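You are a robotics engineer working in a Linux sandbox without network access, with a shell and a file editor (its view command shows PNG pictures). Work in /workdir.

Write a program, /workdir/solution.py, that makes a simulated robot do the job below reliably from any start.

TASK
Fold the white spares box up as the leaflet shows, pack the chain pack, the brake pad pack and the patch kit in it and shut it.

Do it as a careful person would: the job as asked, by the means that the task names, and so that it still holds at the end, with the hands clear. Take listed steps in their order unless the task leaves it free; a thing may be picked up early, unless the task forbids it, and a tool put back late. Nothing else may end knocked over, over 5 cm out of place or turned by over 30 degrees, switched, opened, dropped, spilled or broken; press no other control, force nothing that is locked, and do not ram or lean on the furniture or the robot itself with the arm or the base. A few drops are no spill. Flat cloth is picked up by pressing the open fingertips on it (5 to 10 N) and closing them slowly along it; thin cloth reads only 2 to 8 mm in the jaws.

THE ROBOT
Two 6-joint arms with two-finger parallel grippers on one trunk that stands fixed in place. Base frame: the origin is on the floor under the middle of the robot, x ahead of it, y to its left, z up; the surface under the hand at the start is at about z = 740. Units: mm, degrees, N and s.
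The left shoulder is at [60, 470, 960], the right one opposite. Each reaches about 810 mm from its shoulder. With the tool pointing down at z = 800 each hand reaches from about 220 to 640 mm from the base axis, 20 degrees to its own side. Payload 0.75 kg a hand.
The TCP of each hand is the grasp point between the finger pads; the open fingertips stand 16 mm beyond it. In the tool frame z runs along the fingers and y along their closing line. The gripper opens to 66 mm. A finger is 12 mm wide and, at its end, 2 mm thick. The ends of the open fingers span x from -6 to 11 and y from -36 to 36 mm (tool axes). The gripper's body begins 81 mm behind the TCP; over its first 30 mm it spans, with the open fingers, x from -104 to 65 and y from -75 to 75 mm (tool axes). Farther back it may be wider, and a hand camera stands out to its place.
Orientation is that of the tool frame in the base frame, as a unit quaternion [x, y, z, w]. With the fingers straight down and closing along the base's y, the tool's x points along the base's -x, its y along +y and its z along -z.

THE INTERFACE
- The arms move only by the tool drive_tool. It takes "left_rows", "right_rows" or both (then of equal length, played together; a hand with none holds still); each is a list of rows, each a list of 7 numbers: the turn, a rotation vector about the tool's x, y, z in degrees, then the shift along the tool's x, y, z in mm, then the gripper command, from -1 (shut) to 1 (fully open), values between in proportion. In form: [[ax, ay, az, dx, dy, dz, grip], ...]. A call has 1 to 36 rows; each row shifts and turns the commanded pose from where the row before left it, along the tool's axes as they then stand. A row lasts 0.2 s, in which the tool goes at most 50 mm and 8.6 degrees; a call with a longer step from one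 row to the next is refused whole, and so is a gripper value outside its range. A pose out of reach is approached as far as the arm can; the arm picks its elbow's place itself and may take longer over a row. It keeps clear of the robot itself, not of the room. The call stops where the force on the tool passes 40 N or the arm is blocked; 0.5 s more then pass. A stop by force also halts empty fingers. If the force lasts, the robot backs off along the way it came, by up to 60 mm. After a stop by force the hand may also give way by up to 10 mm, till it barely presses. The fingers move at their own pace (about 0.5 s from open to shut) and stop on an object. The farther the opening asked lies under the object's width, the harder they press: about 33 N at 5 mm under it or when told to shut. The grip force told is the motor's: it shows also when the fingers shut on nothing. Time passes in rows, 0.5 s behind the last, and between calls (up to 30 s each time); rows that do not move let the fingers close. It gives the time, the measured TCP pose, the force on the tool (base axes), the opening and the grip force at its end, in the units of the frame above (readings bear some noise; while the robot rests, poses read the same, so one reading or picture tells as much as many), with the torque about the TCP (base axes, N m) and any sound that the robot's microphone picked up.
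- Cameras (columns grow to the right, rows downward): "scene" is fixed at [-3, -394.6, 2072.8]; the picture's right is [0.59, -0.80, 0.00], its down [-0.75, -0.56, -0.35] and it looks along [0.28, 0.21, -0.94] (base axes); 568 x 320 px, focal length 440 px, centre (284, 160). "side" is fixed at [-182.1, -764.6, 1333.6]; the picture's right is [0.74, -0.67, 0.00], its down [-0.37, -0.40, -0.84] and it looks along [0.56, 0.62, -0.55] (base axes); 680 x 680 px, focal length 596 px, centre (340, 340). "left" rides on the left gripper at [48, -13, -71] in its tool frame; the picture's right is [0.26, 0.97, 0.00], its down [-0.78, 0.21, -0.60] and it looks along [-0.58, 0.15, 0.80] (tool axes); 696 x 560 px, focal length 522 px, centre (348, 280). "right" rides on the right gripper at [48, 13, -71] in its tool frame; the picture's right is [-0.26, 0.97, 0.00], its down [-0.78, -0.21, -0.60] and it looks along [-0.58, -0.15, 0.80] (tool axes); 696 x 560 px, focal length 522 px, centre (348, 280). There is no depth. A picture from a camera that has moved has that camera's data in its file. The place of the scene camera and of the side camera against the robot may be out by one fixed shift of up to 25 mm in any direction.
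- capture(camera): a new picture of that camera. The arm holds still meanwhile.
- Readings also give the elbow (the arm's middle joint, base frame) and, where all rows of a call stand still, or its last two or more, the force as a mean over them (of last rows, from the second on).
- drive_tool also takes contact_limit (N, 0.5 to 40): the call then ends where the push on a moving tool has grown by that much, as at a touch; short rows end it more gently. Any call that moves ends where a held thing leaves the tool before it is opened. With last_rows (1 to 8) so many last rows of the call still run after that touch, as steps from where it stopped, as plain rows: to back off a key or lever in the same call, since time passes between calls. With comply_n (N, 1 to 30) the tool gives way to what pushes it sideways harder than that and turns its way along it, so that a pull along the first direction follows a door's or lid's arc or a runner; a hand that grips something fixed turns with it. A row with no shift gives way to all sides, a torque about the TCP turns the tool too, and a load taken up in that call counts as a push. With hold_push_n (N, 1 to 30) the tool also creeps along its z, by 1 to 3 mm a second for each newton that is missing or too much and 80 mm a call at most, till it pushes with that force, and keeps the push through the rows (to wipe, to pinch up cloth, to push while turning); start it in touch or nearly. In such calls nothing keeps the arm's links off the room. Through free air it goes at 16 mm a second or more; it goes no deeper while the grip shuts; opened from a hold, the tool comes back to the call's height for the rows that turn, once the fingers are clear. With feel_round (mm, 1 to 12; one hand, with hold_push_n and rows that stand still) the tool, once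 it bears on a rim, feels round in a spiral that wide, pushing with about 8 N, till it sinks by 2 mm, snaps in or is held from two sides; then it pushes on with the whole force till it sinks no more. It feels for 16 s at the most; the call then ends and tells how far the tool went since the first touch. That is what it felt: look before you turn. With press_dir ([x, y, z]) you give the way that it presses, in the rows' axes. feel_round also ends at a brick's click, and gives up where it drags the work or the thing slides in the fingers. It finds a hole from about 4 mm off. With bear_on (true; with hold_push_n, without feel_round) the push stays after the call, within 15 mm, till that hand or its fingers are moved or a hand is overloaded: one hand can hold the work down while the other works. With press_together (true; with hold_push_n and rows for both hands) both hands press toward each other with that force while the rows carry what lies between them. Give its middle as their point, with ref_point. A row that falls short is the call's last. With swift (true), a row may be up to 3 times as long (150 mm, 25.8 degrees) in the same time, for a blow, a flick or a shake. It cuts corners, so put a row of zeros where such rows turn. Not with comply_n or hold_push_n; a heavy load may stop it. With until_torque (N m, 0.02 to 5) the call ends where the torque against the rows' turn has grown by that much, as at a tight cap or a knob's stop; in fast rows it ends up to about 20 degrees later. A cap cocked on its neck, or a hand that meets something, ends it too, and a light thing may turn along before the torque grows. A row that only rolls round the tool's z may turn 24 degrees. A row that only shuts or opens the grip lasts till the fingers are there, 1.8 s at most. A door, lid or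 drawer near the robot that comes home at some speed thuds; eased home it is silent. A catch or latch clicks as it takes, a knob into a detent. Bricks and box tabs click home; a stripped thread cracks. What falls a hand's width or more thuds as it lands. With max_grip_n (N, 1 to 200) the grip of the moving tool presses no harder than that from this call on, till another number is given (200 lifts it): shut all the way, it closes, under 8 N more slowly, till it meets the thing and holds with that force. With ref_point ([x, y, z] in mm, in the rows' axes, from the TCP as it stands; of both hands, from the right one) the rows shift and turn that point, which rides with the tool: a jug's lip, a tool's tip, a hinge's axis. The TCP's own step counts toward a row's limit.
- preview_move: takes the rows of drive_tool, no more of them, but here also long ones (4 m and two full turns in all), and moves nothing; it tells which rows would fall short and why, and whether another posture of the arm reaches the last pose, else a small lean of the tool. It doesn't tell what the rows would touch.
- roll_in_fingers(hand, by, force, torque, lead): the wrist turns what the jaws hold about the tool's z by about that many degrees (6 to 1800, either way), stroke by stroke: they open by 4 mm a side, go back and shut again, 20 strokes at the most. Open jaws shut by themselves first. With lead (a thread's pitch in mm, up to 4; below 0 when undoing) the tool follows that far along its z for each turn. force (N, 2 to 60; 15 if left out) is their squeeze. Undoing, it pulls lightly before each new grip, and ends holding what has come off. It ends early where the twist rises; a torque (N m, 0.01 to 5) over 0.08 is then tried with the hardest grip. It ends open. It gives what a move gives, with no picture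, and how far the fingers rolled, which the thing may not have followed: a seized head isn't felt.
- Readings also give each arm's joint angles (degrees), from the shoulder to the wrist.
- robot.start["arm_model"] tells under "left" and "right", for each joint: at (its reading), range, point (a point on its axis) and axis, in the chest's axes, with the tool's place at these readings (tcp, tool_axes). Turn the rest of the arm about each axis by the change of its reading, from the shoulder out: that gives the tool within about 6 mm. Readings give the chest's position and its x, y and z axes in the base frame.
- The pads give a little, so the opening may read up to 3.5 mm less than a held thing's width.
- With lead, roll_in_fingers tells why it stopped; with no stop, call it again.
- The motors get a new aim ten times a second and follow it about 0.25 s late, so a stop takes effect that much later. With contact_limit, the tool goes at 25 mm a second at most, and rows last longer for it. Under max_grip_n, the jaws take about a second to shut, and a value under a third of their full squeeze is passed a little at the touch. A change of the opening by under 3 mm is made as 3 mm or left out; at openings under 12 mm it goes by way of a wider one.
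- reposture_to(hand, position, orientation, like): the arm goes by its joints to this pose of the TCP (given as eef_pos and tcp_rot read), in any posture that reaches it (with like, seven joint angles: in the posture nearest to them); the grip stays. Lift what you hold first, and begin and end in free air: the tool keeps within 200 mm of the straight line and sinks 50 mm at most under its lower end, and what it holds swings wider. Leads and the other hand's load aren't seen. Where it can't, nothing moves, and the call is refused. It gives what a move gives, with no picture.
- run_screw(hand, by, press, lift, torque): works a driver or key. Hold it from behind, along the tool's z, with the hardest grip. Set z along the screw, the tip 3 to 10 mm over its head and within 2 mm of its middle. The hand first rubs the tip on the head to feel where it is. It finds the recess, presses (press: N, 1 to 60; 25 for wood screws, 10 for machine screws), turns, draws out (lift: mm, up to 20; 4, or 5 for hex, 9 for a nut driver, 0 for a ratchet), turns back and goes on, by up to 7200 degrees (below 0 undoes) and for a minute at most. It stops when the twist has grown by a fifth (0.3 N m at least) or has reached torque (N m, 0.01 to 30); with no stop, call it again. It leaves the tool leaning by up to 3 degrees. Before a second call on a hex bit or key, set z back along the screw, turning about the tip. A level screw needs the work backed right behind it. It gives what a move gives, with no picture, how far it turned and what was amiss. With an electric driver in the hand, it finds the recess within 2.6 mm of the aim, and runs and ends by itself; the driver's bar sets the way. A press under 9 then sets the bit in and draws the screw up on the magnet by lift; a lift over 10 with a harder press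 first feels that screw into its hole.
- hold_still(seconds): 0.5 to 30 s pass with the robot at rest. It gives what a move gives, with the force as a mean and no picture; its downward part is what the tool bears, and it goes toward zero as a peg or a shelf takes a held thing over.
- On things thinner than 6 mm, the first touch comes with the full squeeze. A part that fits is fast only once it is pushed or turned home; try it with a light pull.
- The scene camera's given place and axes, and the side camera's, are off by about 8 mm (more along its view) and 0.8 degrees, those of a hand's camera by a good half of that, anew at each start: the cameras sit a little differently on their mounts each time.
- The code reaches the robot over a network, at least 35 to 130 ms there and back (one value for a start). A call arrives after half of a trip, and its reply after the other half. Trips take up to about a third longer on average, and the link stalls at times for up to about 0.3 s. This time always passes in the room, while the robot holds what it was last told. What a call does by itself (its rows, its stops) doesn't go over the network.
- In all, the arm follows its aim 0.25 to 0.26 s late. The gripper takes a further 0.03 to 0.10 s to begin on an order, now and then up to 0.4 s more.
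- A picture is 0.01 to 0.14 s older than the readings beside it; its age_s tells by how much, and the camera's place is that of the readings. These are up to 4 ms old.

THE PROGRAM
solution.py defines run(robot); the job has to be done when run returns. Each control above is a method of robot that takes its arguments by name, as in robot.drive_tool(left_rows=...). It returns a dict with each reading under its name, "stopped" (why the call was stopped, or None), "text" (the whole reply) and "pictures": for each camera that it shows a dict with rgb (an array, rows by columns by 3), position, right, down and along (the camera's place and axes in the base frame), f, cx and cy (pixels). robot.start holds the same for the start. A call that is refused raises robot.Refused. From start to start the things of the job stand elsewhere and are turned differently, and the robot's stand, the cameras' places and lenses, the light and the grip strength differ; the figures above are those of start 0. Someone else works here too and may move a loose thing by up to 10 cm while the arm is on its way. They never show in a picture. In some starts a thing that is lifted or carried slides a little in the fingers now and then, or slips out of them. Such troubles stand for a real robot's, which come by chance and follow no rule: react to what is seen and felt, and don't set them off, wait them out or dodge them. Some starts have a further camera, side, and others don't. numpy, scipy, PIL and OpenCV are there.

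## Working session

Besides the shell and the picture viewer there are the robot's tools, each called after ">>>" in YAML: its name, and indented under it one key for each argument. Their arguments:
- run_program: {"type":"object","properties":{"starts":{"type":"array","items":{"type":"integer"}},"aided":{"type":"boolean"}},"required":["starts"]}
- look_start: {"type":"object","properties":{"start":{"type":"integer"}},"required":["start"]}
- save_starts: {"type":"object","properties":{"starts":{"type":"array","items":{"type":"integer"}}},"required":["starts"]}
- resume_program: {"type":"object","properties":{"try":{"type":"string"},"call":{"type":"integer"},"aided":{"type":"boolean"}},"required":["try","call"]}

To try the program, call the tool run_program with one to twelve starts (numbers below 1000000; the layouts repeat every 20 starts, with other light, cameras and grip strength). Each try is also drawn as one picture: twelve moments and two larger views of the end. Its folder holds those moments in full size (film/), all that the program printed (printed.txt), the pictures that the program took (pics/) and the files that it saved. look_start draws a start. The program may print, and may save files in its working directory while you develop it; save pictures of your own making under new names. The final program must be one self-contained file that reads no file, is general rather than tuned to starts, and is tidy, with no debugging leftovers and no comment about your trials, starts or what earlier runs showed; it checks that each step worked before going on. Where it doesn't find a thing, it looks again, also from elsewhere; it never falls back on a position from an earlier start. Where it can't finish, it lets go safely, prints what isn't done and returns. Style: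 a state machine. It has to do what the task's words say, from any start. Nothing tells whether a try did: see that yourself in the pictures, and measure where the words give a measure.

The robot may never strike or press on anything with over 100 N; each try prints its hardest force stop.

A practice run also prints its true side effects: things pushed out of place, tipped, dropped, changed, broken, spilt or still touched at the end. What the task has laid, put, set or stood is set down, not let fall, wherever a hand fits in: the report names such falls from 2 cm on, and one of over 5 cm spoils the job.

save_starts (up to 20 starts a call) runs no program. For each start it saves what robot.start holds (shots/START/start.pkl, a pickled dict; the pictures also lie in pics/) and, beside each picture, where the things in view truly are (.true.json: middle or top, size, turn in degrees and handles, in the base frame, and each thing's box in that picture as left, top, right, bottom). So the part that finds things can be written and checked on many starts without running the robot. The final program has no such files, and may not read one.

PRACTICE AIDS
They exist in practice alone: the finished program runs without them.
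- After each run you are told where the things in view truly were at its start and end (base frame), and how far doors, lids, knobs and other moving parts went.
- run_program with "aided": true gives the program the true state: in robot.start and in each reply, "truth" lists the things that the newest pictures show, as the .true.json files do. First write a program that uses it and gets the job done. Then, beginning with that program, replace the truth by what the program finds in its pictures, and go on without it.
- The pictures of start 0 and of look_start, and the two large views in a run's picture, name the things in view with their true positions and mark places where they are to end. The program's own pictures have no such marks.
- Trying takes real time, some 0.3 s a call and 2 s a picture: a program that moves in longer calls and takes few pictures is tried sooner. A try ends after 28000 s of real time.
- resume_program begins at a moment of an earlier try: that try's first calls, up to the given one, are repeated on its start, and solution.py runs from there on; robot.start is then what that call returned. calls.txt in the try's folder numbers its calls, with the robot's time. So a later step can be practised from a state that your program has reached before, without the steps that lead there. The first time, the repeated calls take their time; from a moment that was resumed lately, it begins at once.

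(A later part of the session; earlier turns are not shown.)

```bash
cd /workdir/dev; cat b_vision.py d_sight.py e_hinge.py
```

```text
# ---------------------------------------------------------------- pictures

def sample(image, pixels, order=1):
    return map_coordinates(image, [pixels[..., 1] - 0.5, pixels[..., 0] - 0.5], order=order, cval=np.nan)


class View:
    """A picture with its camera's pose, which is uncertain by `doubt` (mm, degrees) about `pivot`."""

    def __init__(self, picture, R, position, pivot=None, doubt=(3.0, 0.5)):
        self.rgb = picture["rgb"].astype(np.float32)
        self.f, self.centre = picture["f"], vec(picture["cx"], picture["cy"])
        self.R0, self.position0 = R, np.asarray(position, float)
        self.pivot = self.position0 if pivot is None else pivot
        self.doubt = np.repeat(np.asarray(doubt, float), 3)
        self.hidden = np.zeros(self.rgb.shape[:2], np.float32)
        self.card = cv2.GaussianBlur(np.log(self.rgb[..., 2] + 25), (0, 0), 0.8)
        self.correct(np.zeros(6))

    def correct(self, error):
        self.error = error
        turn = from_rotvec(error[3:])
        self.R = turn @ self.R0
        self.position = self.pivot + turn @ (self.position0 - self.pivot) + error[:3]

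    def project(self, points):
        c = (points - self.position) @ self.R
        return self.centre + self.f * c[..., :2] / np.maximum(c[..., 2:], 1.0)

    def on_plane(self, pixels, z):
        pixels = (np.asarray(pixels, float) - self.centre) / self.f
        rays = np.concatenate([pixels, np.ones(pixels.shape[:-1] + (1,))], -1) @ self.R.T
        return self.position + rays * (z - self.position[2]) / rays[..., 2:]

    def hide(self, parts, margin):
        """Marks what these convex parts cover."""
        mask = np.zeros(self.hidden.shape, np.uint8)
        for part in parts:
            depth = (part - self.position) @ self.R[:, 2] - 8
            ahead, behind = np.flatnonzero(depth > 0), np.flatnonzero(depth <= 0)
            if len(ahead):
                cuts = [part[i] + (part[j] - part[i]) * depth[i] / (depth[i] - depth[j]) for i in ahead for j in behind]
                pixels = self.project(np.vstack([part[ahead], *cuts])).clip(-2e4, 2e4)
                cv2.fillConvexPoly(mask, cv2.convexHull(pixels.astype(np.int32)), 1)
        self.hidden = np.maximum(self.hidden, cv2.dilate(mask, np.ones((2 * margin + 1,) * 2, np.uint8)))

    def shows(self, pixels):
        return sample(self.hidden, pixels, 0) == 0


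def edge_peaks(image, pixels, normals, reach, polarity):
    """The three strongest steps along each normal: their offsets and strengths."""
    offsets = np.arange(-reach - 1, reach + 1.1, 0.5 if reach < 12 else 1.0)
    step = offsets[1] - offsets[0]
    slope = np.gradient(sample(image, pixels[:, None] + normals[:, None] * offsets[:, None]), step, axis=1)
    slope = np.nan_to_num(np.where(polarity[:, None] == 0, abs(slope), slope * polarity[:, None]))
    before, here, after = slope[:, :-2], slope[:, 1:-1], slope[:, 2:]
    peaks = np.where((here > before) & (here >= after) & (here > 0), here, 0)
    best = np.argsort(-peaks, axis=1)[:, :3]
    before, here, after, strength = (np.take_along_axis(a, best, 1) for a in (before, here, after, peaks))
    shift = 0.5 * (before - after) / np.minimum(before - 2 * here + after, -1e-9)
    return offsets[1:-1][best] + step * shift.clip(-1, 1), strength


# ---------------------------------------------------------------- where a hand's camera really sits

MOUNT = {hand: (frame(vec(-0.5772, -0.153 * s, 0.8021), vec(-0.7753, -0.2057 * s, -0.5971)), vec(48.1, 12.7 * s, -70.7))
         for hand, s in MIRROR.items()}
FINGER_EDGES = [((5.8, 0.18, 16.68), (-0.7, 0.08, 16.48)), ((7.8, 3.1, 14.7), (13.7, 14.7, -13.3)),
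                ((-3.1, 0.3, 14.0), (-14.7, 3.5, -18.6))]


def find_mount(hand, picture, gap):
    """The camera's pose in the tool frame, from the outlines of the open fingers, and the share that fits."""
    t = np.linspace(0, 1, 12)[:, None]
    points = np.vstack([np.add(a, np.subtract(b, a) * t) for a, b in FINGER_EDGES]) + (0, gap / 2, 0)
    along = np.repeat([unit(np.subtract(b, a)) for a, b in FINGER_EDGES], len(t), 0)
    points, along = (np.vstack([a * (1, -1, 1), a]) for a in (points, along))
    view = View(picture, *MOUNT[hand], doubt=(3.5, 0.4))
    bright = cv2.GaussianBlur(np.log(view.rgb.max(2) + 25), (0, 0), 0.8)
    pixels = view.project(points)
    middles = np.repeat(pixels.reshape(2, -1, 2).mean(1), len(points) // 2, 0)
    normals = unit((view.project(points + 0.1 * along) - pixels)[:, ::-1] * (-1, 1))
    normals *= np.sign(((pixels - middles) * normals).sum(1))[:, None]
    coarse = cv2.GaussianBlur(bright, (0, 0), 2.5)
    shifts = cuboid(*[np.arange(-12, 12.1, 1.0)] * 3)
    tried = view.project(points[::2] - shifts[:, None])
    steps = np.nan_to_num(sample(coarse, tried + 4 * normals[::2]) - sample(coarse, tried - 4 * normals[::2]))
    view.correct(np.r_[shifts[np.tanh(3 * steps).sum(1).argmax()], 0, 0, 0])
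    for reach in (10, 5, 3):
        pixels = view.project(points)
        offsets, strength = edge_peaks(bright, pixels, normals, reach, np.ones(len(points)))
        found = pixels + normals * offsets[:, :1]
        for _ in range(4):
            miss = ((found - view.project(points)) * normals).sum(1)
            weight = (strength[:, 0] > 0.02) / (1 + (4 * miss / reach) ** 2) ** 2 / 0.4 ** 2
            J = view_jacobian(view, points, pixel_gradient(view, points, normals))
            H = J.T @ (J * weight[:, None]) + np.diag(view.doubt ** -2)
            view.correct(view.error + np.linalg.solve(H, J.T @ (weight * miss) - view.error / view.doubt ** 2))
    return (view.R, view.position), np.mean((abs(miss) < 1.2) & (strength[:, 0] > 0.02))


def pixel_gradient(view, points, normals):
    """How far each point's picture moves along its normal when the point moves."""
    c = (points - view.position) @ view.R
    inward = -(normals * c[:, :2]).sum(1) / c[:, 2]
    return np.column_stack([normals, inward]) * (view.f / c[:, 2:]) @ view.R.T


def view_jacobian(view, points, gradient):
    return -np.hstack([gradient, np.radians(np.cross(points - view.pivot, gradient))])


# ---------------------------------------------------------------- fitting the box to pictures

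def make_edge_points():
    """Points along the panels' outlines: panel, flat place, outward direction and the crease they lie on, if any."""
    rows = []
    for index, (name, (_, _, _, outline)) in enumerate(PANELS.items()):
        creases = [c for c in CREASES if c == name or PANELS[c][0] == name]
        for loop in [outline] + (SLOTS if name == "base" else []):
            for a, b in zip(loop, np.roll(loop, -1, 0)):
                length, along = np.linalg.norm(b - a), unit(b - a)
                on = [c for c in creases if max(abs(np.cross(vec(*p, CARD / 2) - PANELS[c][1], PANELS[c][2])[2])
                                                for p in (a, b)) < 0.1]
                if length > 8:
                    for t in np.linspace(3, length - 3, max(2, int(length / 5))):
                        rows.append((index, *(a + along * t), along[1], -along[0], CREASES.index(on[0]) if on else -1))
    rows = np.array(rows)
    flat = np.column_stack([rows[:, 1:3], np.full(len(rows), CARD / 2)])
    return rows[:, 0].astype(int), flat, np.column_stack([rows[:, 3:5], np.zeros(len(rows))]), rows[:, 5].astype(int)


EDGE_PANEL, EDGE_FLAT, EDGE_OUT, EDGE_CREASE = make_edge_points()


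def carries(crease, panel):
    return panel is not None and (panel == crease or carries(crease, PANELS[panel][0]))


CARRIED = {crease: np.array([carries(crease, panel) for panel in PANELS]) for crease in CREASES}


def inside(outline, points):
    a, b = outline, np.roll(outline, -1, 0)
    x, y = points[:, :1], points[:, 1:2]
    crosses = (a[:, 1] > y) != (b[:, 1] > y)
    return (crosses & (x < a[:, 0] + (y - a[:, 1]) * (b[:, 0] - a[:, 0]) / (b[:, 1] - a[:, 1] + 1e-9))).sum(1) % 2 == 1


def first_hit(box, eye, targets):
    """For each ray from the eye through a target: how far beyond the target it meets card, and which panel."""
    distance = np.linalg.norm(targets - eye, axis=1)
    rays = (targets - eye) / distance[:, None]
    nearest, which = np.full(len(targets), np.inf), np.full(len(targets), -1)
    for index, (name, (R, t)) in enumerate(box.placed.items()):
        start, local = (eye - t) @ R, rays @ R
        outline = PANELS[name][3]
        for w in (0, CARD):
            length = (w - start[2]) / np.where(abs(local[:, 2]) < 1e-6, 1e-6, local[:, 2])
            spot = start[:2] + local[:, :2] * length[:, None]
            hit = (length > 0) & (length < nearest) & (spot > outline.min(0)).all(1) & (spot < outline.max(0)).all(1)
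            hit[hit] = inside(outline, spot[hit])
            if name == "base":
                hit[hit] = ~(inside(SLOTS[0], spot[hit]) | inside(SLOTS[1], spot[hit]))
            nearest[hit], which[hit] = length[hit], index
    return nearest - distance, which


def place(box, panels, flat):
    R, t = (np.array(a)[panels] for a in zip(*box.placed.values()))
    return np.einsum("nij,nj->ni", R, flat) + t


class Edges:
    """The outlines of the box's faces that a view should show."""

    def __init__(self, box, view, everywhere=False):
        panel, flat, out, crease = EDGE_PANEL, EDGE_FLAT, EDGE_OUT, EDGE_CREASE
        middle = place(box, panel, flat)
        outward = place(box, panel, flat + out) - middle
        up = place(box, panel, flat + EZ) - middle
        to_eye = unit(view.position - middle)
        facing = (up * to_eye).sum(1)
        flat = flat + EZ * (np.sign(facing) * CARD / 2)[:, None]
        points = place(box, panel, flat)
        pixels = view.project(points)
        keep = (abs(facing) > 0.06) & ((points - view.position) @ view.R[:, 2] > 20) & (crease < 0)
        keep &= everywhere | view.shows(pixels)
        panel, flat, points, pixels, outward, up, to_eye = (a[keep] for a in (panel, flat, points, pixels, outward, up, to_eye))
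        normals = unit((view.project(points + np.cross(up, outward)) - pixels)[:, ::-1] * (-1, 1))
        normals *= np.sign(((view.project(points + outward) - pixels) * normals).sum(1))[:, None]
        clear = first_hit(box, view.position, points - 0.6 * outward)[0] > -1.0
        across = unit(outward - to_eye * (outward * to_eye).sum(1)[:, None])
        beyond, behind = first_hit(box, view.position, points + 1.2 * across)
        cut_face = (outward * to_eye).sum(1) > 0.3
        clear &= beyond > -2.0
        clear &= (behind < 0) | (behind == panel) | (beyond > 4) | cut_face
        self.polarity = np.where((behind < 0) | cut_face, -1, 0)[clear]
        self.panel, self.flat, self.points, self.outward, self.pixels, self.normals = (
            a[clear] for a in (panel, flat, points, across, pixels, normals))


def box_jacobian(box, panels, points, gradient):
    columns = [gradient, np.radians(np.cross(points - box.origin, gradient))]
    for name in CREASES:
        point, axis = box.crease(name)
        columns.append(np.radians((np.cross(axis, points - point) * gradient).sum(1)) * CARRIED[name][panels])
    return np.column_stack(columns)


def search_bench(box, view, reach, turn, step):
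    """The place on the bench, within this reach and turn, where the box's outline fits the picture best."""
    edges = Edges(box, view, everywhere=True)
    chosen = np.flatnonzero(edges.polarity)
    chosen = chosen[::max(1, len(chosen) // 120)]
    points, outward = edges.points[chosen] - box.origin, edges.outward[chosen]
    depth = max(100.0, (box.origin - view.position) @ view.R[:, 2])
    blurred = cv2.GaussianBlur(view.card, (0, 0), max(0.8, 0.45 * step * view.f / depth))
    blurred[view.hidden > 0] = np.nan
    offsets = np.arange(-(reach // step), reach // step + 1) * step
    shifts = cuboid(offsets, offsets, (0,))
    best = (-np.inf, None)
    turn_step = step / 3.5
    for angle in np.arange(-(turn // turn_step), turn // turn_step + 1) * turn_step:
        R = rot(EZ, angle)
        within, without = (sample(blurred, view.project(box.origin + (points + side * outward) @ R.T + shifts[:, None]), 0)
                           for side in (-step, step))
        scores = np.nan_to_num(np.tanh(4 * (within - without)) - 0.25).sum(1)
        if scores.max() > best[0]:
            best = (scores.max(), vec(*shifts[scores.argmax(), :2], angle))
    return best[1]


BOX_VALUES = Box.POSE + CREASES
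CAMERAS = HANDS + ("scene", "side")
OF_CAMERA = {name: slice(len(BOX_VALUES) + 6 * k, len(BOX_VALUES) + 6 * k + 6) for k, name in enumerate(CAMERAS)}


def box_of(values):
    return Box(**dict(zip(BOX_VALUES, values)))


class Fit:
    """Refines a belief (the box's values and the cameras' errors, with their covariance) on one picture's edges.

    `basis` turns a change of the camera's six values into a change of the view's pose.
    """

    def __init__(self, values, covariance, view, camera, basis, start, reaches):
        count, own = len(values), OF_CAMERA[camera]
        prior = np.diag(np.r_[np.zeros(count), view.doubt ** -2.0])
        prior[:count, :count] = np.linalg.inv(covariance)
        x = np.r_[start - values, np.zeros(6)]
        self.box = box_of(start)
        view.correct(basis @ x[own])
        for reach in reaches:
            edges = Edges(self.box, view)
            offsets, strength = edge_peaks(view.card, edges.pixels, edges.normals, reach, edges.polarity)
            ends = edges.pixels[:, None] + edges.normals[:, None] * offsets[..., None]
            strength = np.where(view.shows(ends), np.clip((strength - 0.006) / 0.03, 0, 1), 0)
            slack = 0.4 * view.f / np.linalg.norm(edges.points - view.position, axis=1)
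            for scale in reach * vec(0.6, 0.45, 0.33, 0.25, 0.2):
                points = place(self.box, edges.panel, edges.flat)
                misses = offsets - ((view.project(points) - edges.pixels) * edges.normals).sum(1)[:, None]
                spread = np.hypot(scale, slack)
                weights = strength / (1 + (misses / spread[:, None]) ** 2) ** 2
                best = weights.argmax(1)[:, None]
                miss, weight, seen = (np.take_along_axis(a, best, 1)[:, 0] for a in (misses, weights, strength))
                weight = weight / (2 * spread) ** 2
                gradient = pixel_gradient(view, points, edges.normals)
                J = np.zeros((len(points), count + 6))
                J[:, :len(BOX_VALUES)] = box_jacobian(self.box, edges.panel, points, gradient)
                J[:, count:] = view_jacobian(view, points, gradient)
                J[:, own] = J[:, count:] @ basis
                H = prior + J.T @ (J * weight[:, None])
                x = x + np.linalg.solve(H, J.T @ (weight * miss) - prior @ x)
                self.box = box_of(values + x[:count])
                view.correct(basis @ x[own] + x[count:])
        self.values, self.covariance = values + x[:count], np.linalg.inv(H)[:count, :count]
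        self.edges, self.hit = edges, (abs(miss) < 1.0 + 1.5 * slack) & (seen > 0.1)
        self.surprise = x @ prior @ x
        outline = edges.polarity != 0
        self.count = int(self.hit[outline].sum())
        self.share = self.count / max(1, outline.sum())

    def support(self, panel):
        """How many edge points of what hangs on this crease were found, and how many were looked for."""
        hit = self.hit[CARRIED[panel][self.edges.panel]]
        return int(hit.sum()), len(hit)


# ---------------------------------------------------------------- keeping track of the box

class Sight:
    """What is believed of the box, of the arms' joint offsets and of the fixed cameras' errors."""

    def __init__(self, body):
        self.body = body
        doubts = np.r_[500, 500, 0.5, 0.05, 0.05, 180, np.full(len(CREASES), 0.1),
                       np.tile(vec(0.6, 1.0, 1.0, 2.5, 2.5, 2.5), 2), np.tile(vec(15, 15, 18, 0.8, 0.8, 0.8), 2)]
        self.values, self.covariance = np.zeros(len(doubts)), np.diag(doubts ** 2)
        self.values[:3] = 400, -200, BENCH
        self.mounts = dict(MOUNT)
        self.last_q = {hand: arm.read_q for hand, arm in body.arms.items()}

    @property
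    def box(self):
        return box_of(self.values)

    def doubt(self, name):
        k = BOX_VALUES.index(name)
        return np.sqrt(self.covariance[k, k])

    def expect(self, name, value, doubt):
        """Forgets what was known of a value of the box in favour of this guess."""
        k = BOX_VALUES.index(name)
        self.covariance[k], self.covariance[:, k] = 0, 0
        self.values[k], self.covariance[k, k] = value, doubt ** 2

    def stirred(self, shift, turn):
        """Allows for the box having slid by about this much."""
        for name, doubt in (("x", shift), ("y", shift), ("yaw", turn)):
            k = BOX_VALUES.index(name)
            self.covariance[k, k] += doubt ** 2

    def learn_mount(self, hand):
        picture = self.body.robot.capture(camera=hand)["pictures"][hand]
        mount, share = find_mount(hand, picture, self.body.arms[hand].gap)
        if share > 0.6:
            self.mounts[hand] = mount
        return share > 0.6

    def view(self, camera):
        """A new picture, posed as believed, and how that pose follows the camera's six values."""
        picture = self.body.robot.capture(camera=camera)["pictures"][camera]
        return self.posed(camera, picture)

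    def posed(self, camera, picture):
        if camera in HANDS:
            arm = self.body.arms[camera]
            p, R = chain(camera, arm.q)[:2]
            turn, place_in_tool = self.mounts[camera]
            view = View(picture, R @ turn, p + R @ place_in_tool, p, (0.4, 0.15))
            basis = jacobian(camera, arm.q)
        else:
            error = self.values[OF_CAMERA[camera]]
            axes = np.column_stack([picture[key] for key in ("right", "down", "along")])
            view = View(picture, from_rotvec(error[3:]) @ axes, picture["position"] + error[:3], doubt=(0.3, 0.02))
            basis = np.eye(6)
        for hand, arm in self.body.arms.items():
            p, R = chain(hand, arm.q)[:2]
            parts = gripper_parts(hand, arm.gap)
            if hand == camera:
                view.hide([part @ R.T + p for part in parts[:4]], 8)
            else:
                view.hide([part @ R.T + p for part in parts] + arm_parts(hand, arm.q), 10 if camera in HANDS else 4)
        return view, basis

    def drift(self, hand):
        """The offsets change a little with the posture."""
        q = self.body.arms[hand].read_q
        k = np.arange(len(self.values))[OF_CAMERA[hand]]
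        self.covariance[k, k] += (min(1.0, abs(q - self.last_q[hand]).max() / 40) * vec(0.05, 0.1, 0.1, 0.3, 0.3, 0.3)) ** 2
        self.last_q[hand] = q

    def accept(self, fit):
        self.values, self.covariance = fit.values, fit.covariance
        for hand, arm in self.body.arms.items():
            arm.recalibrate(self.values[OF_CAMERA[hand]])

    def fit(self, camera, view, basis, search=None, reaches=(24, 12, 6, 3)):
        start = self.values.copy()
        if search:
            view.correct(np.zeros(6))
            start[[0, 1, 5]] += search_bench(self.box, view, *search)
        return Fit(self.values, self.covariance, view, camera, basis, start, reaches)

    def look(self, camera, search=None, reaches=(24, 12, 6, 3)):
        """Updates the belief from a new picture; returns the fit if the picture bears it out."""
        if camera in HANDS:
            self.drift(camera)
        view, basis = self.view(camera)
        fit = self.fit(camera, view, basis, search, reaches)
        if fit.count >= 25 and fit.share >= 0.7:
            self.accept(fit)
            return fit
        return None


# ---------------------------------------------------------------- working a crease

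class Hinge:
    """The plane across a crease: `out` along the unfolded panel, `up` from its parent, `along` the crease."""

    def __init__(self, box, name, along=0.0, flip=1, slant=0.0):
        point, self.axis = box.crease(name)
        self.up = box.placed[PANELS[name][0]][0][:, 2]
        self.out = np.cross(self.up, self.axis)
        self.origin = point + self.axis * along
        self.outer, self.inner, self.slant = flip, -flip, slant

    def at(self, out, up):
        return self.origin + self.out * out + self.up * up

    def polar(self, radius, angle):
        return self.at(radius * cos(angle), radius * sin(angle))

    def axes(self, lean):
        """Fingers that close across the crease, the hand leaning toward the parent by this angle."""
        across = self.out * cos(lean) + self.up * sin(lean)
        return rot(across, self.slant) @ frame(self.out * sin(lean) - self.up * cos(lean), self.outer * across)
```

```bash
cd /workdir/dev; cat dbg.py x1.py build.sh e7.py; cat lib1.py
```

```text
# ---- development helpers
import json, pickle, time
from PIL import Image
np.set_printoptions(suppress=True, precision=1, linewidth=200)
TRUE_NAMES = {'front wall': 'front', 'wall top': 'rim', 'inner wall': 'inner', 'back wall': 'back', 'lid': 'lid', 'lid flap': 'flap',
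              'left side': 'far side', 'right side': 'near side', 'left front ear': 'far front ear', 'left back ear': 'far back ear',
              'right front ear': 'near front ear', 'right back ear': 'near back ear', 'left lid wing': 'far wing', 'right lid wing': 'near wing'}
SHORT = {n: ''.join(w[0] for w in n.split()).upper() if ' ' in n else n for n in CREASES}
def true_values(things):
    v = {}
    for t in things or []:
        n = t['name'].replace('white spares box', '').strip()
        if n == '' and 'centre' in t:
            v.update(x=t['centre'][0], y=t['centre'][1], yaw=wrap(t['yaw'] + 180))
            if t['tilt']: v['tilt'] = t['tilt']
        elif n in TRUE_NAMES: v[TRUE_NAMES[n]] = t['now']
    return v
def brief(v):
    return ' '.join(f"{SHORT.get(k,k)}={x:.0f}" for k, x in v.items() if k in ('x', 'y', 'yaw') or (k not in ('z','roll','pitch') and abs(x) > 1.5))
def overlay(view, fit, name=None):
    im = np.ascontiguousarray((view.rgb * np.where(view.hidden > 0, .7, 1)[..., None]).astype(np.uint8))
    e, hit = fit.edges, fit.hit
    for i, q in enumerate(view.project(place(fit.box, e.panel, e.flat))):
        c = ((255, 0, 0) if e.polarity[i] else (255, 0, 255)) if not hit[i] else (0, 200, 0) if e.polarity[i] else (0, 120, 255)
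        cv2.circle(im, (int(q[0]), int(q[1])), 2 if view.rgb.shape[0] > 400 else 0, c, -1)
    if name: Image.fromarray(im).save(name)
    return im


class Spy:
    """Wraps the robot: keeps the newest truth and a log of pictures."""
    def __init__(s, robot):
        s.r = robot; s.start = robot.start; s.Refused = robot.Refused; s.T = {}; s.last = robot.start; s.things = {}; s.n = 0
        s.see(robot.start)
    def see(s, reply):
        s.fresh = true_values(reply.get('truth')); s.T.update(s.fresh)
        if 'x' in s.fresh: s.T['tilt'] = s.fresh.get('tilt', 0)
        for t in reply.get('truth') or []: s.things[t['name']] = t
        return reply
    def capture(s, camera): s.n += 1; return s.see(s.r.capture(camera=camera))
    def drive_tool(s, **k): s.n += 1; s.last = s.see(s.r.drive_tool(**k)); return s.last
    def hold_still(s, **k): s.n += 1; s.last = s.see(s.r.hold_still(**k)); return s.last
    def __getattr__(s, n): return getattr(s.r, n)
def run(robot):
    r=Spy(robot); body=Body(r); S=Sight(body); arm=body.arms['right']
    S.look('scene',(200,180,12),(6,3,2)); [S.learn_mount(h) for h in HANDS]; S.look('right',(56,9,8),(32,16,8,4,3))
    [body.anchor(h) for h in HANDS]
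    body.move('left',Pose(vec(330,230,960),DOWN,66))
    for u,v,spin in ((20,60,90),(20,-120,-80),(-40,0,0)):
        body.travel('right',Pose(S.box.at(u,v,170),rot(EZ,spin)@DOWN,66),900)
        f=S.look('right',(24,4,6))
    print('cal',arm.offset,[round(S.box[k]-r.T[k],1) for k in('x','y','yaw')])
    def stroke(name,L,along,flip,press=24,squeeze=16,roll0=-4,a=7):
        s=[]
        def P(h,lean,gap=66,**k): return Pose(H.at(-a,1.5+h),H.axes(lean),gap,H.inner,**k)
        opts=[]
        for flip in (1,-1):
            for slant in (0,10,-10):
                H=Hinge(S.box,name,along,flip,slant); opts.append((arm.strain([P(50,roll0),P(0,roll0),P(0,26,60)])+4*abs(slant),flip,slant))
        c,flip,slant=min(opts); H=Hinge(S.box,name,along,flip,slant); s.append(f'[{c:.0f},{flip},{slant}]')
        if c==np.inf: print(name,'unreachable'); return
        body.travel('right',P(55,roll0),860); f=S.look('right'); H=Hinge(S.box,name,along,flip,slant)
        s.append(f'{f.count}/{f.share:.2f}' if f else 'NOFIT')
        body.move('right',P(25,roll0,pace=12),P(8,roll0,pace=8)); s.append(f'e{H.out@(arm.pose().tip()-arm.aim.tip()):.1f}')
        def where(f): d=arm.pose().tip(f)-H.origin; return f'{d@H.out:.1f},{d[2]+1.5:.1f}'
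        def st(): s.append(f"{r.T[name]:.0f}/g{arm.gap:.0f}/N{arm.squeeze:.0f}/F{arm.force[2]:.0f}")
        body.work('right',P(0,roll0,pace=4),P(0,roll0,push=-EZ*press)); s.append(f'A{where(H.inner)} B{where(H.outer)}')
        body.work('right',*[P(0,roll0,a+L,push=-EZ*press,grip=0)]*4,max_grip_n=squeeze); s.append(f'A{where(H.inner)} B{where(H.outer)}'); st()
        g=arm.gap
        for lean in (5,9,12,15,18,22,26):
            if g<40: break
            body.work('right',P(0,lean,g,push=-EZ*press,grip=0,pace=4)); st()
            if arm.gap<g-12: break
            g=arm.gap
        
        body.work('right',*[P(0,lean,g,push=-EZ*5,grip=66)]*2)
        body.move('right',P(60,lean),P(70,0)); S.stirred(5,1); S.expect(name,r.T[name],.5)
        print(name,*s,'->',r.T[name])
    for name,L,along,flip in (('far side',53.5,20,-1),('far wing',45.2,15,-1),('flap',46,0,1),('inner',52.1,0,1),('near side',53.5,0,1),('near wing',45.2,-15,1)):
        try: stroke(name,L,along,flip)
        except Setback as e: print(name,str(e)[:90]); body.move('right',arm.pose().shifted(EZ*60)); body.anchor('right')
#!/bin/bash
cd /workdir/dev; cat a_geom.py b_vision.py c_motion.py d_sight.py e_hinge.py dbg.py "$@" > ../solution.py; python3 -m py_compile ../solution.py
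def run(robot):
    b=Bot(robot); B=BoxFrame(b.truth(['right']))
    def R(phi): return rot(B.v,-phi)@B.R@rz(90)@DOWN
    def st(p,**kw):
        b.go(right=p,quiet=True,**kw); T=b.truth(show=False); L=b.last
        s.append(f"{T['left side']['now']}/g{L['right_finger_gap']:.0f}/N{L['right_grip_force']:.0f}/Fx{L['right_wrist_force'][0]:.0f}/Fz{L['right_wrist_force'][2]:.0f}/T{L['right_wrist_torque'][1]:.2f}/x{T['']['centre'][0]:.0f}/t{T['']['tilt']}")
        return T['left side']['now']
    c=lambda a:np.cos(np.radians(a)); n=lambda a:np.sin(np.radians(a))
    def P(phi,r,dz=0): return B(96.5+r*c(phi),0,1.5+r*n(phi)+dz)
    s=[]; robot_cam=lambda:robot.capture(camera='side')
    tip=P(27,24)+R(-30)@A(0,-11,0)
    b.go(right=W(tip-R(-30)[:,2]*50,R(-30),40),quiet=True); b.truth(['right'],show=False)
    st(W(tip,R(-30),40,v=8),max_grip_n=200)
    st([W(P(27,24)+R(-30)@A(0,-11,0),R(-30),22)]+[W(P(27+33*t,24-2*t,-3*t)+R(-30)@A(0,-10*(1-t),0),R(-30),20*(1-t)) for t in np.arange(1,9)/8])
    st([W(P(60,22,-3),R(-30),0)]*2)
    for phi in (75,90,105,120,135,142,120,100,80,70):
        p0=60 if phi==75 else last
        st([W(P(a,22,-4),R(a-90),0,w=4) for a in np.linspace(p0,phi,5)[1:]]); last=phi
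        if phi==142: b.truth(['side','right'],show=False)
    st([W(P(70,22,0),R(-20),30)]*2)
    st(W(P(70,80,0),R(-20),30))
    print(*s)
import json, pickle
from PIL import Image
HANDS=('left','right')
def A(*v): return np.array(v, float)
def unit(v):
    v=np.asarray(v,float); return v/np.linalg.norm(v)
def frame(z, y):
    z=unit(z); y=np.asarray(y,float); y=unit(y-z*(y@z)); return np.column_stack([np.cross(y,z),y,z])
def rot(axis,deg): return Rot.from_rotvec(unit(axis)*deg,degrees=True).as_matrix()
def rvec(R): return Rot.from_matrix(R).as_rotvec(degrees=True)
def rmat(v): return Rot.from_rotvec(v,degrees=True).as_matrix()
UPV=A(0,0,1); DOWN=frame([0,0,-1],[0,1,0]); TIPZ=16.6
LAG_UP=A(.35,.35,1.0,.4,-.1,.5); LAG_DN=A(-.27,-1.0,.05,-.3,-.7,-.1)
np.set_printoptions(suppress=True,precision=1,linewidth=200)
def W(tip,R,gap=0,side=0,v=30,w=7,cmd=None):
    """waypoint: fingertip point (side -1/0/+1: which finger) at tip"""
    return (np.asarray(tip,float)-R@A(0,side*gap/2,TIPZ),R,float(gap if cmd is None else cmd),v,w)
class Bot:
    def __init__(s, robot):
        s.r=robot; s.last=robot.start; s.log=[]
        s.cmd={};s.des={};s.lag={};s.gap={h:s.last[h+'_finger_gap'] for h in HANDS}
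        for h in HANDS: s.resync(h)
    def q(s,h): return j6(s.last[h+'_joint angles'])
    def pose(s,h): return np.array(s.last[h+'_eef_pos'],float),Rot.from_quat(s.last[h+'_tcp_rot']).as_matrix()
    def tip(s,h,side=0):
        p,R=s.pose(h); return p+R@A(0,side*s.last[h+'_finger_gap']/2,TIPZ)
    def resync(s,h):
        s.cmd[h]=s.pose(h); s.des[h]=s.pose(h); s.lag[h]=np.zeros(6)
    def go(s,left=None,right=None,tag='',firm=False,quiet=False,**kw):
        paths={h:([p] if isinstance(p,tuple) else p) for h,p in(('left',left),('right',right)) if p is not None}
        n=len(next(iter(paths.values()))); seq={h:[] for h in paths}; at={h:(*s.des[h],s.gap[h]) for h in paths}
        for k in range(n):
            m=1
            for h in paths:
                p,R,g,v,w=paths[h][k]; m=max(m,np.linalg.norm(p-at[h][0])/v,np.linalg.norm(rvec(at[h][1].T@R))/w)
            m=int(np.ceil(m-1e-6))
            for h in paths:
                p,R,g,v,w=paths[h][k]; p0,R0,g0=at[h]; rv=rvec(R0.T@R)
                seq[h]+=[(p0+(p-p0)*t,R0@rmat(rv*t),g) for t in np.arange(1,m+1)/m]; at[h]=(p,R,g)
        rows={}
        for h in paths:
            q=ik(h,*s.des[h],s.q(h)); lag=s.lag[h]; pc,Rc=s.cmd[h]; rows[h]=[]
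            for p,R,g in seq[h]:
                qn=ik(h,p,R,q)
                if qn is None or (qn<LO).any() or (qn>HI).any(): raise RuntimeError(f'unreachable {tag} {h} {p} {qn}')
                lag=(LAG_DN+LAG_UP)/2 if firm else np.clip(lag+4*(qn-q),LAG_DN,LAG_UP); q=qn
                pn,Rn=fk(h,q+lag)
                rows[h].append([float(x) for x in(*rvec(Rc.T@Rn),*(Rc.T@(pn-pc)),np.clip(g/33-1,-1,1))]); pc,Rc=pn,Rn
            s.cmd[h]=(pc,Rc); s.lag[h]=lag; s.des[h]=at[h][:2]; s.gap[h]=at[h][2]
        N=len(next(iter(rows.values())))
        for i in range(0,N,36):
            s.last=s.r.drive_tool(**{h+'_rows':r[i:i+36] for h,r in rows.items()},**kw)
            if s.last['stopped'] or 'short' in s.last['text']:
                print('STOP',s.last['stopped'],[l for l in s.last['text'].split('\n') if not l.startswith(('left_','right_','chest'))])
                for h in paths: s.resync(h)
                break
        for h in paths:
            if not quiet: print(f"{s.last['time_s']:.0f}s {tag} {h[0]} tip",s.tip(h),'err',s.pose(h)[0]-at[h][0],'F',s.last[h+'_wrist_force'],'gap',s.last[h+'_finger_gap'])
            s.log.append((h,s.cmd[h],s.des[h],s.lag[h],{k:v for k,v in s.last.items() if k not in('pictures','truth','arm_model')}))
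        snd=[l for l in s.last['text'].split('\n') if 'sound' in l or 'click' in l]
        if snd: print('   SOUND',snd)
        return s.last
    def truth(s,cams=(),show=True):
        T={}
        for c in cams:
            for t in s.r.capture(camera=c)['truth']: T[t['name'].replace('white spares box','').strip()]=t
        if not cams:
            for t in s.last.get('truth',[]): T[t['name'].replace('white spares box','').strip()]=t
        if show:
            b=T.get('',{}); print('   BOX',b.get('centre'),b.get('yaw'),b.get('tilt'),{k:t['now'] for k,t in T.items() if 'now' in t and abs(t['now'])>.5})
        return T
class BoxFrame:
    def __init__(s,T):
        b=T['']; ax=T.get('front wall',T.get('back wall'))
        s.R=rz(b['yaw']+180); s.o=A(*b['centre'][:2],740); s.u,s.v=s.R[:,0],s.R[:,1]
    def __call__(s,u,v,w=0): return s.o+s.R@A(u,v,w)
def radial(h,p,tilt,spin=0):
    d=unit(A(*(np.asarray(p)-SH[h])[:2],0)); az=np.degrees(np.arctan2(d[1],d[0]))
    return rz(az)@ry(-tilt)@DOWN@rz(spin)
```

View /workdir/start0/pics/000_scene.png

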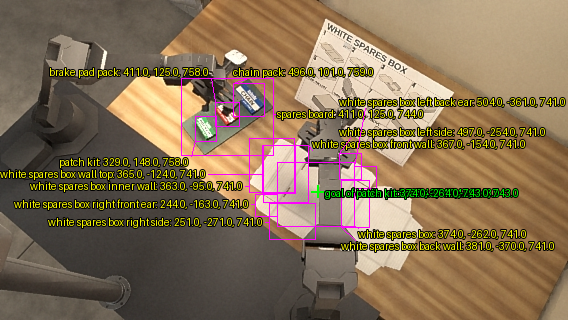

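View /workdir/start0/pics/000_side.png

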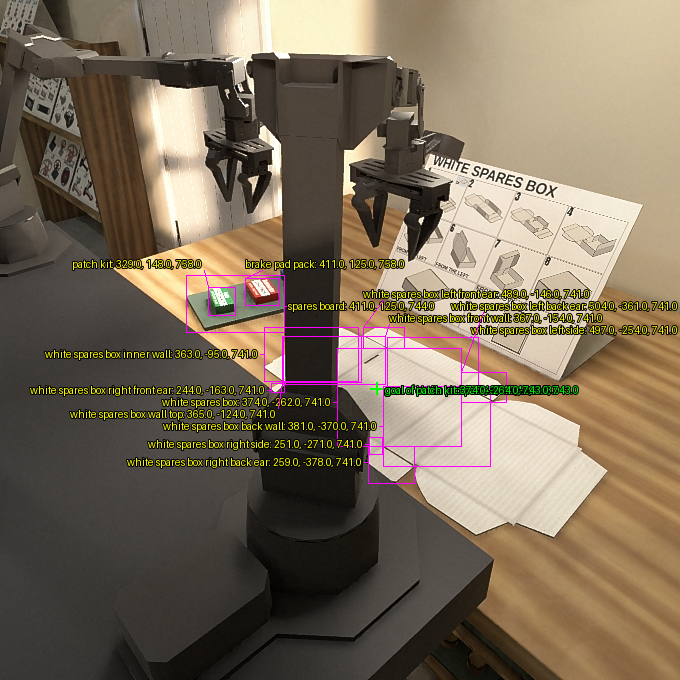

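```bash
cd /workdir/dev
cat runs/../../runs/025_start0/calls.txt 2>/dev/null | head -8; head -8 ../runs/025_start0/calls.txt; ls ../runs/025_start0 ../runs/025_start0/pics | head -30; python3 - <<'E'
import json
t=json.load(open('/workdir/shots/0/pics/000_scene.true.json'))
t=t if isinstance(t,list) else t.get('things',t)
for x in t[:3]+t[-4:]: print(x)
E
```

```text
1 0.1 s capture
2 2.2 s capture
3 2.3 s capture
4 2.5 s capture
5 3.3 s reposture_to
6 4.1 s reposture_to
7 6.0 s drive_tool
8 10.4 s drive_tool
../runs/025_start0:
calls.txt
film
film.png
pics
printed.txt
solution.py

../runs/025_start0/pics:
000_left.json
000_left.png
000_right.json
000_right.png
000_scene.json
000_scene.png
000_side.json
000_side.png
001_scene.json
001_scene.png
002_left.json
002_left.png
003_right.json
003_right.png
004_right.json
004_right.png
010_right.json
010_right.png
013_right.json
013_right.png
016_right.json
{'name': 'white spares box', 'centre': [374.0, -262.0, 741.0], 'size': [193.0, 163.0, 3.0], 'yaw': -176.0, 'tilt': 0, 'foot_top_z': [740.0, 743.0], 'box': [277, 162, 354, 226]}
{'name': 'chain pack', 'centre': [496.0, 101.0, 759.0], 'size': [105.0, 52.0, 20.0], 'yaw': -104.0, 'tilt': 0, 'foot_top_z': [749.0, 769.0], 'box': [233, 83, 264, 116]}
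{'name': 'white spares box inside', 'top': [374.0, -264.0, 743.0], 'size': [166.0, 126.0], 'yaw': -176.0}
{'name': 'white spares box left front ear', 'centre': [489.0, -146.0, 741.0], 'handles': [[477.0, -125.0, 741.0]], 'moves': 'turns', 'axis': [1.0, 0.07, 0.0], 'pivot': [492.0, -176.0, 741.0], 'now': -0.0, 'shut_open': [90.0, 0.0]}
{'name': 'white spares box left back ear', 'centre': [504.0, -361.0, 741.0], 'handles': [[495.0, -384.0, 741.0]], 'moves': 'turns', 'axis': [-1.0, -0.07, 0.0], 'pivot': [503.0, -332.0, 741.0], 'now': 0.0, 'shut_open': [90.0, 0.0], 'box': [354, 166, 376, 188]}
{'name': 'white spares box right front ear', 'centre': [244.0, -163.0, 741.0], 'handles': [[247.0, -140.0, 741.0]], 'moves': 'turns', 'axis': [1.0, 0.07, 0.0], 'pivot': [245.0, -193.0, 741.0], 'now': -0.0, 'shut_open': [90.0, 0.0], 'box': [255, 194, 277, 216]}
{'name': 'white spares box right back ear', 'centre': [259.0, -378.0, 741.0], 'handles': [[265.0, -400.0, 741.0]], 'moves': 'turns', 'axis': [-1.0, -0.07, 0.0], 'pivot': [256.0, -349.0, 741.0], 'now': 0.0, 'shut_open': [90.0, 0.0]}
```

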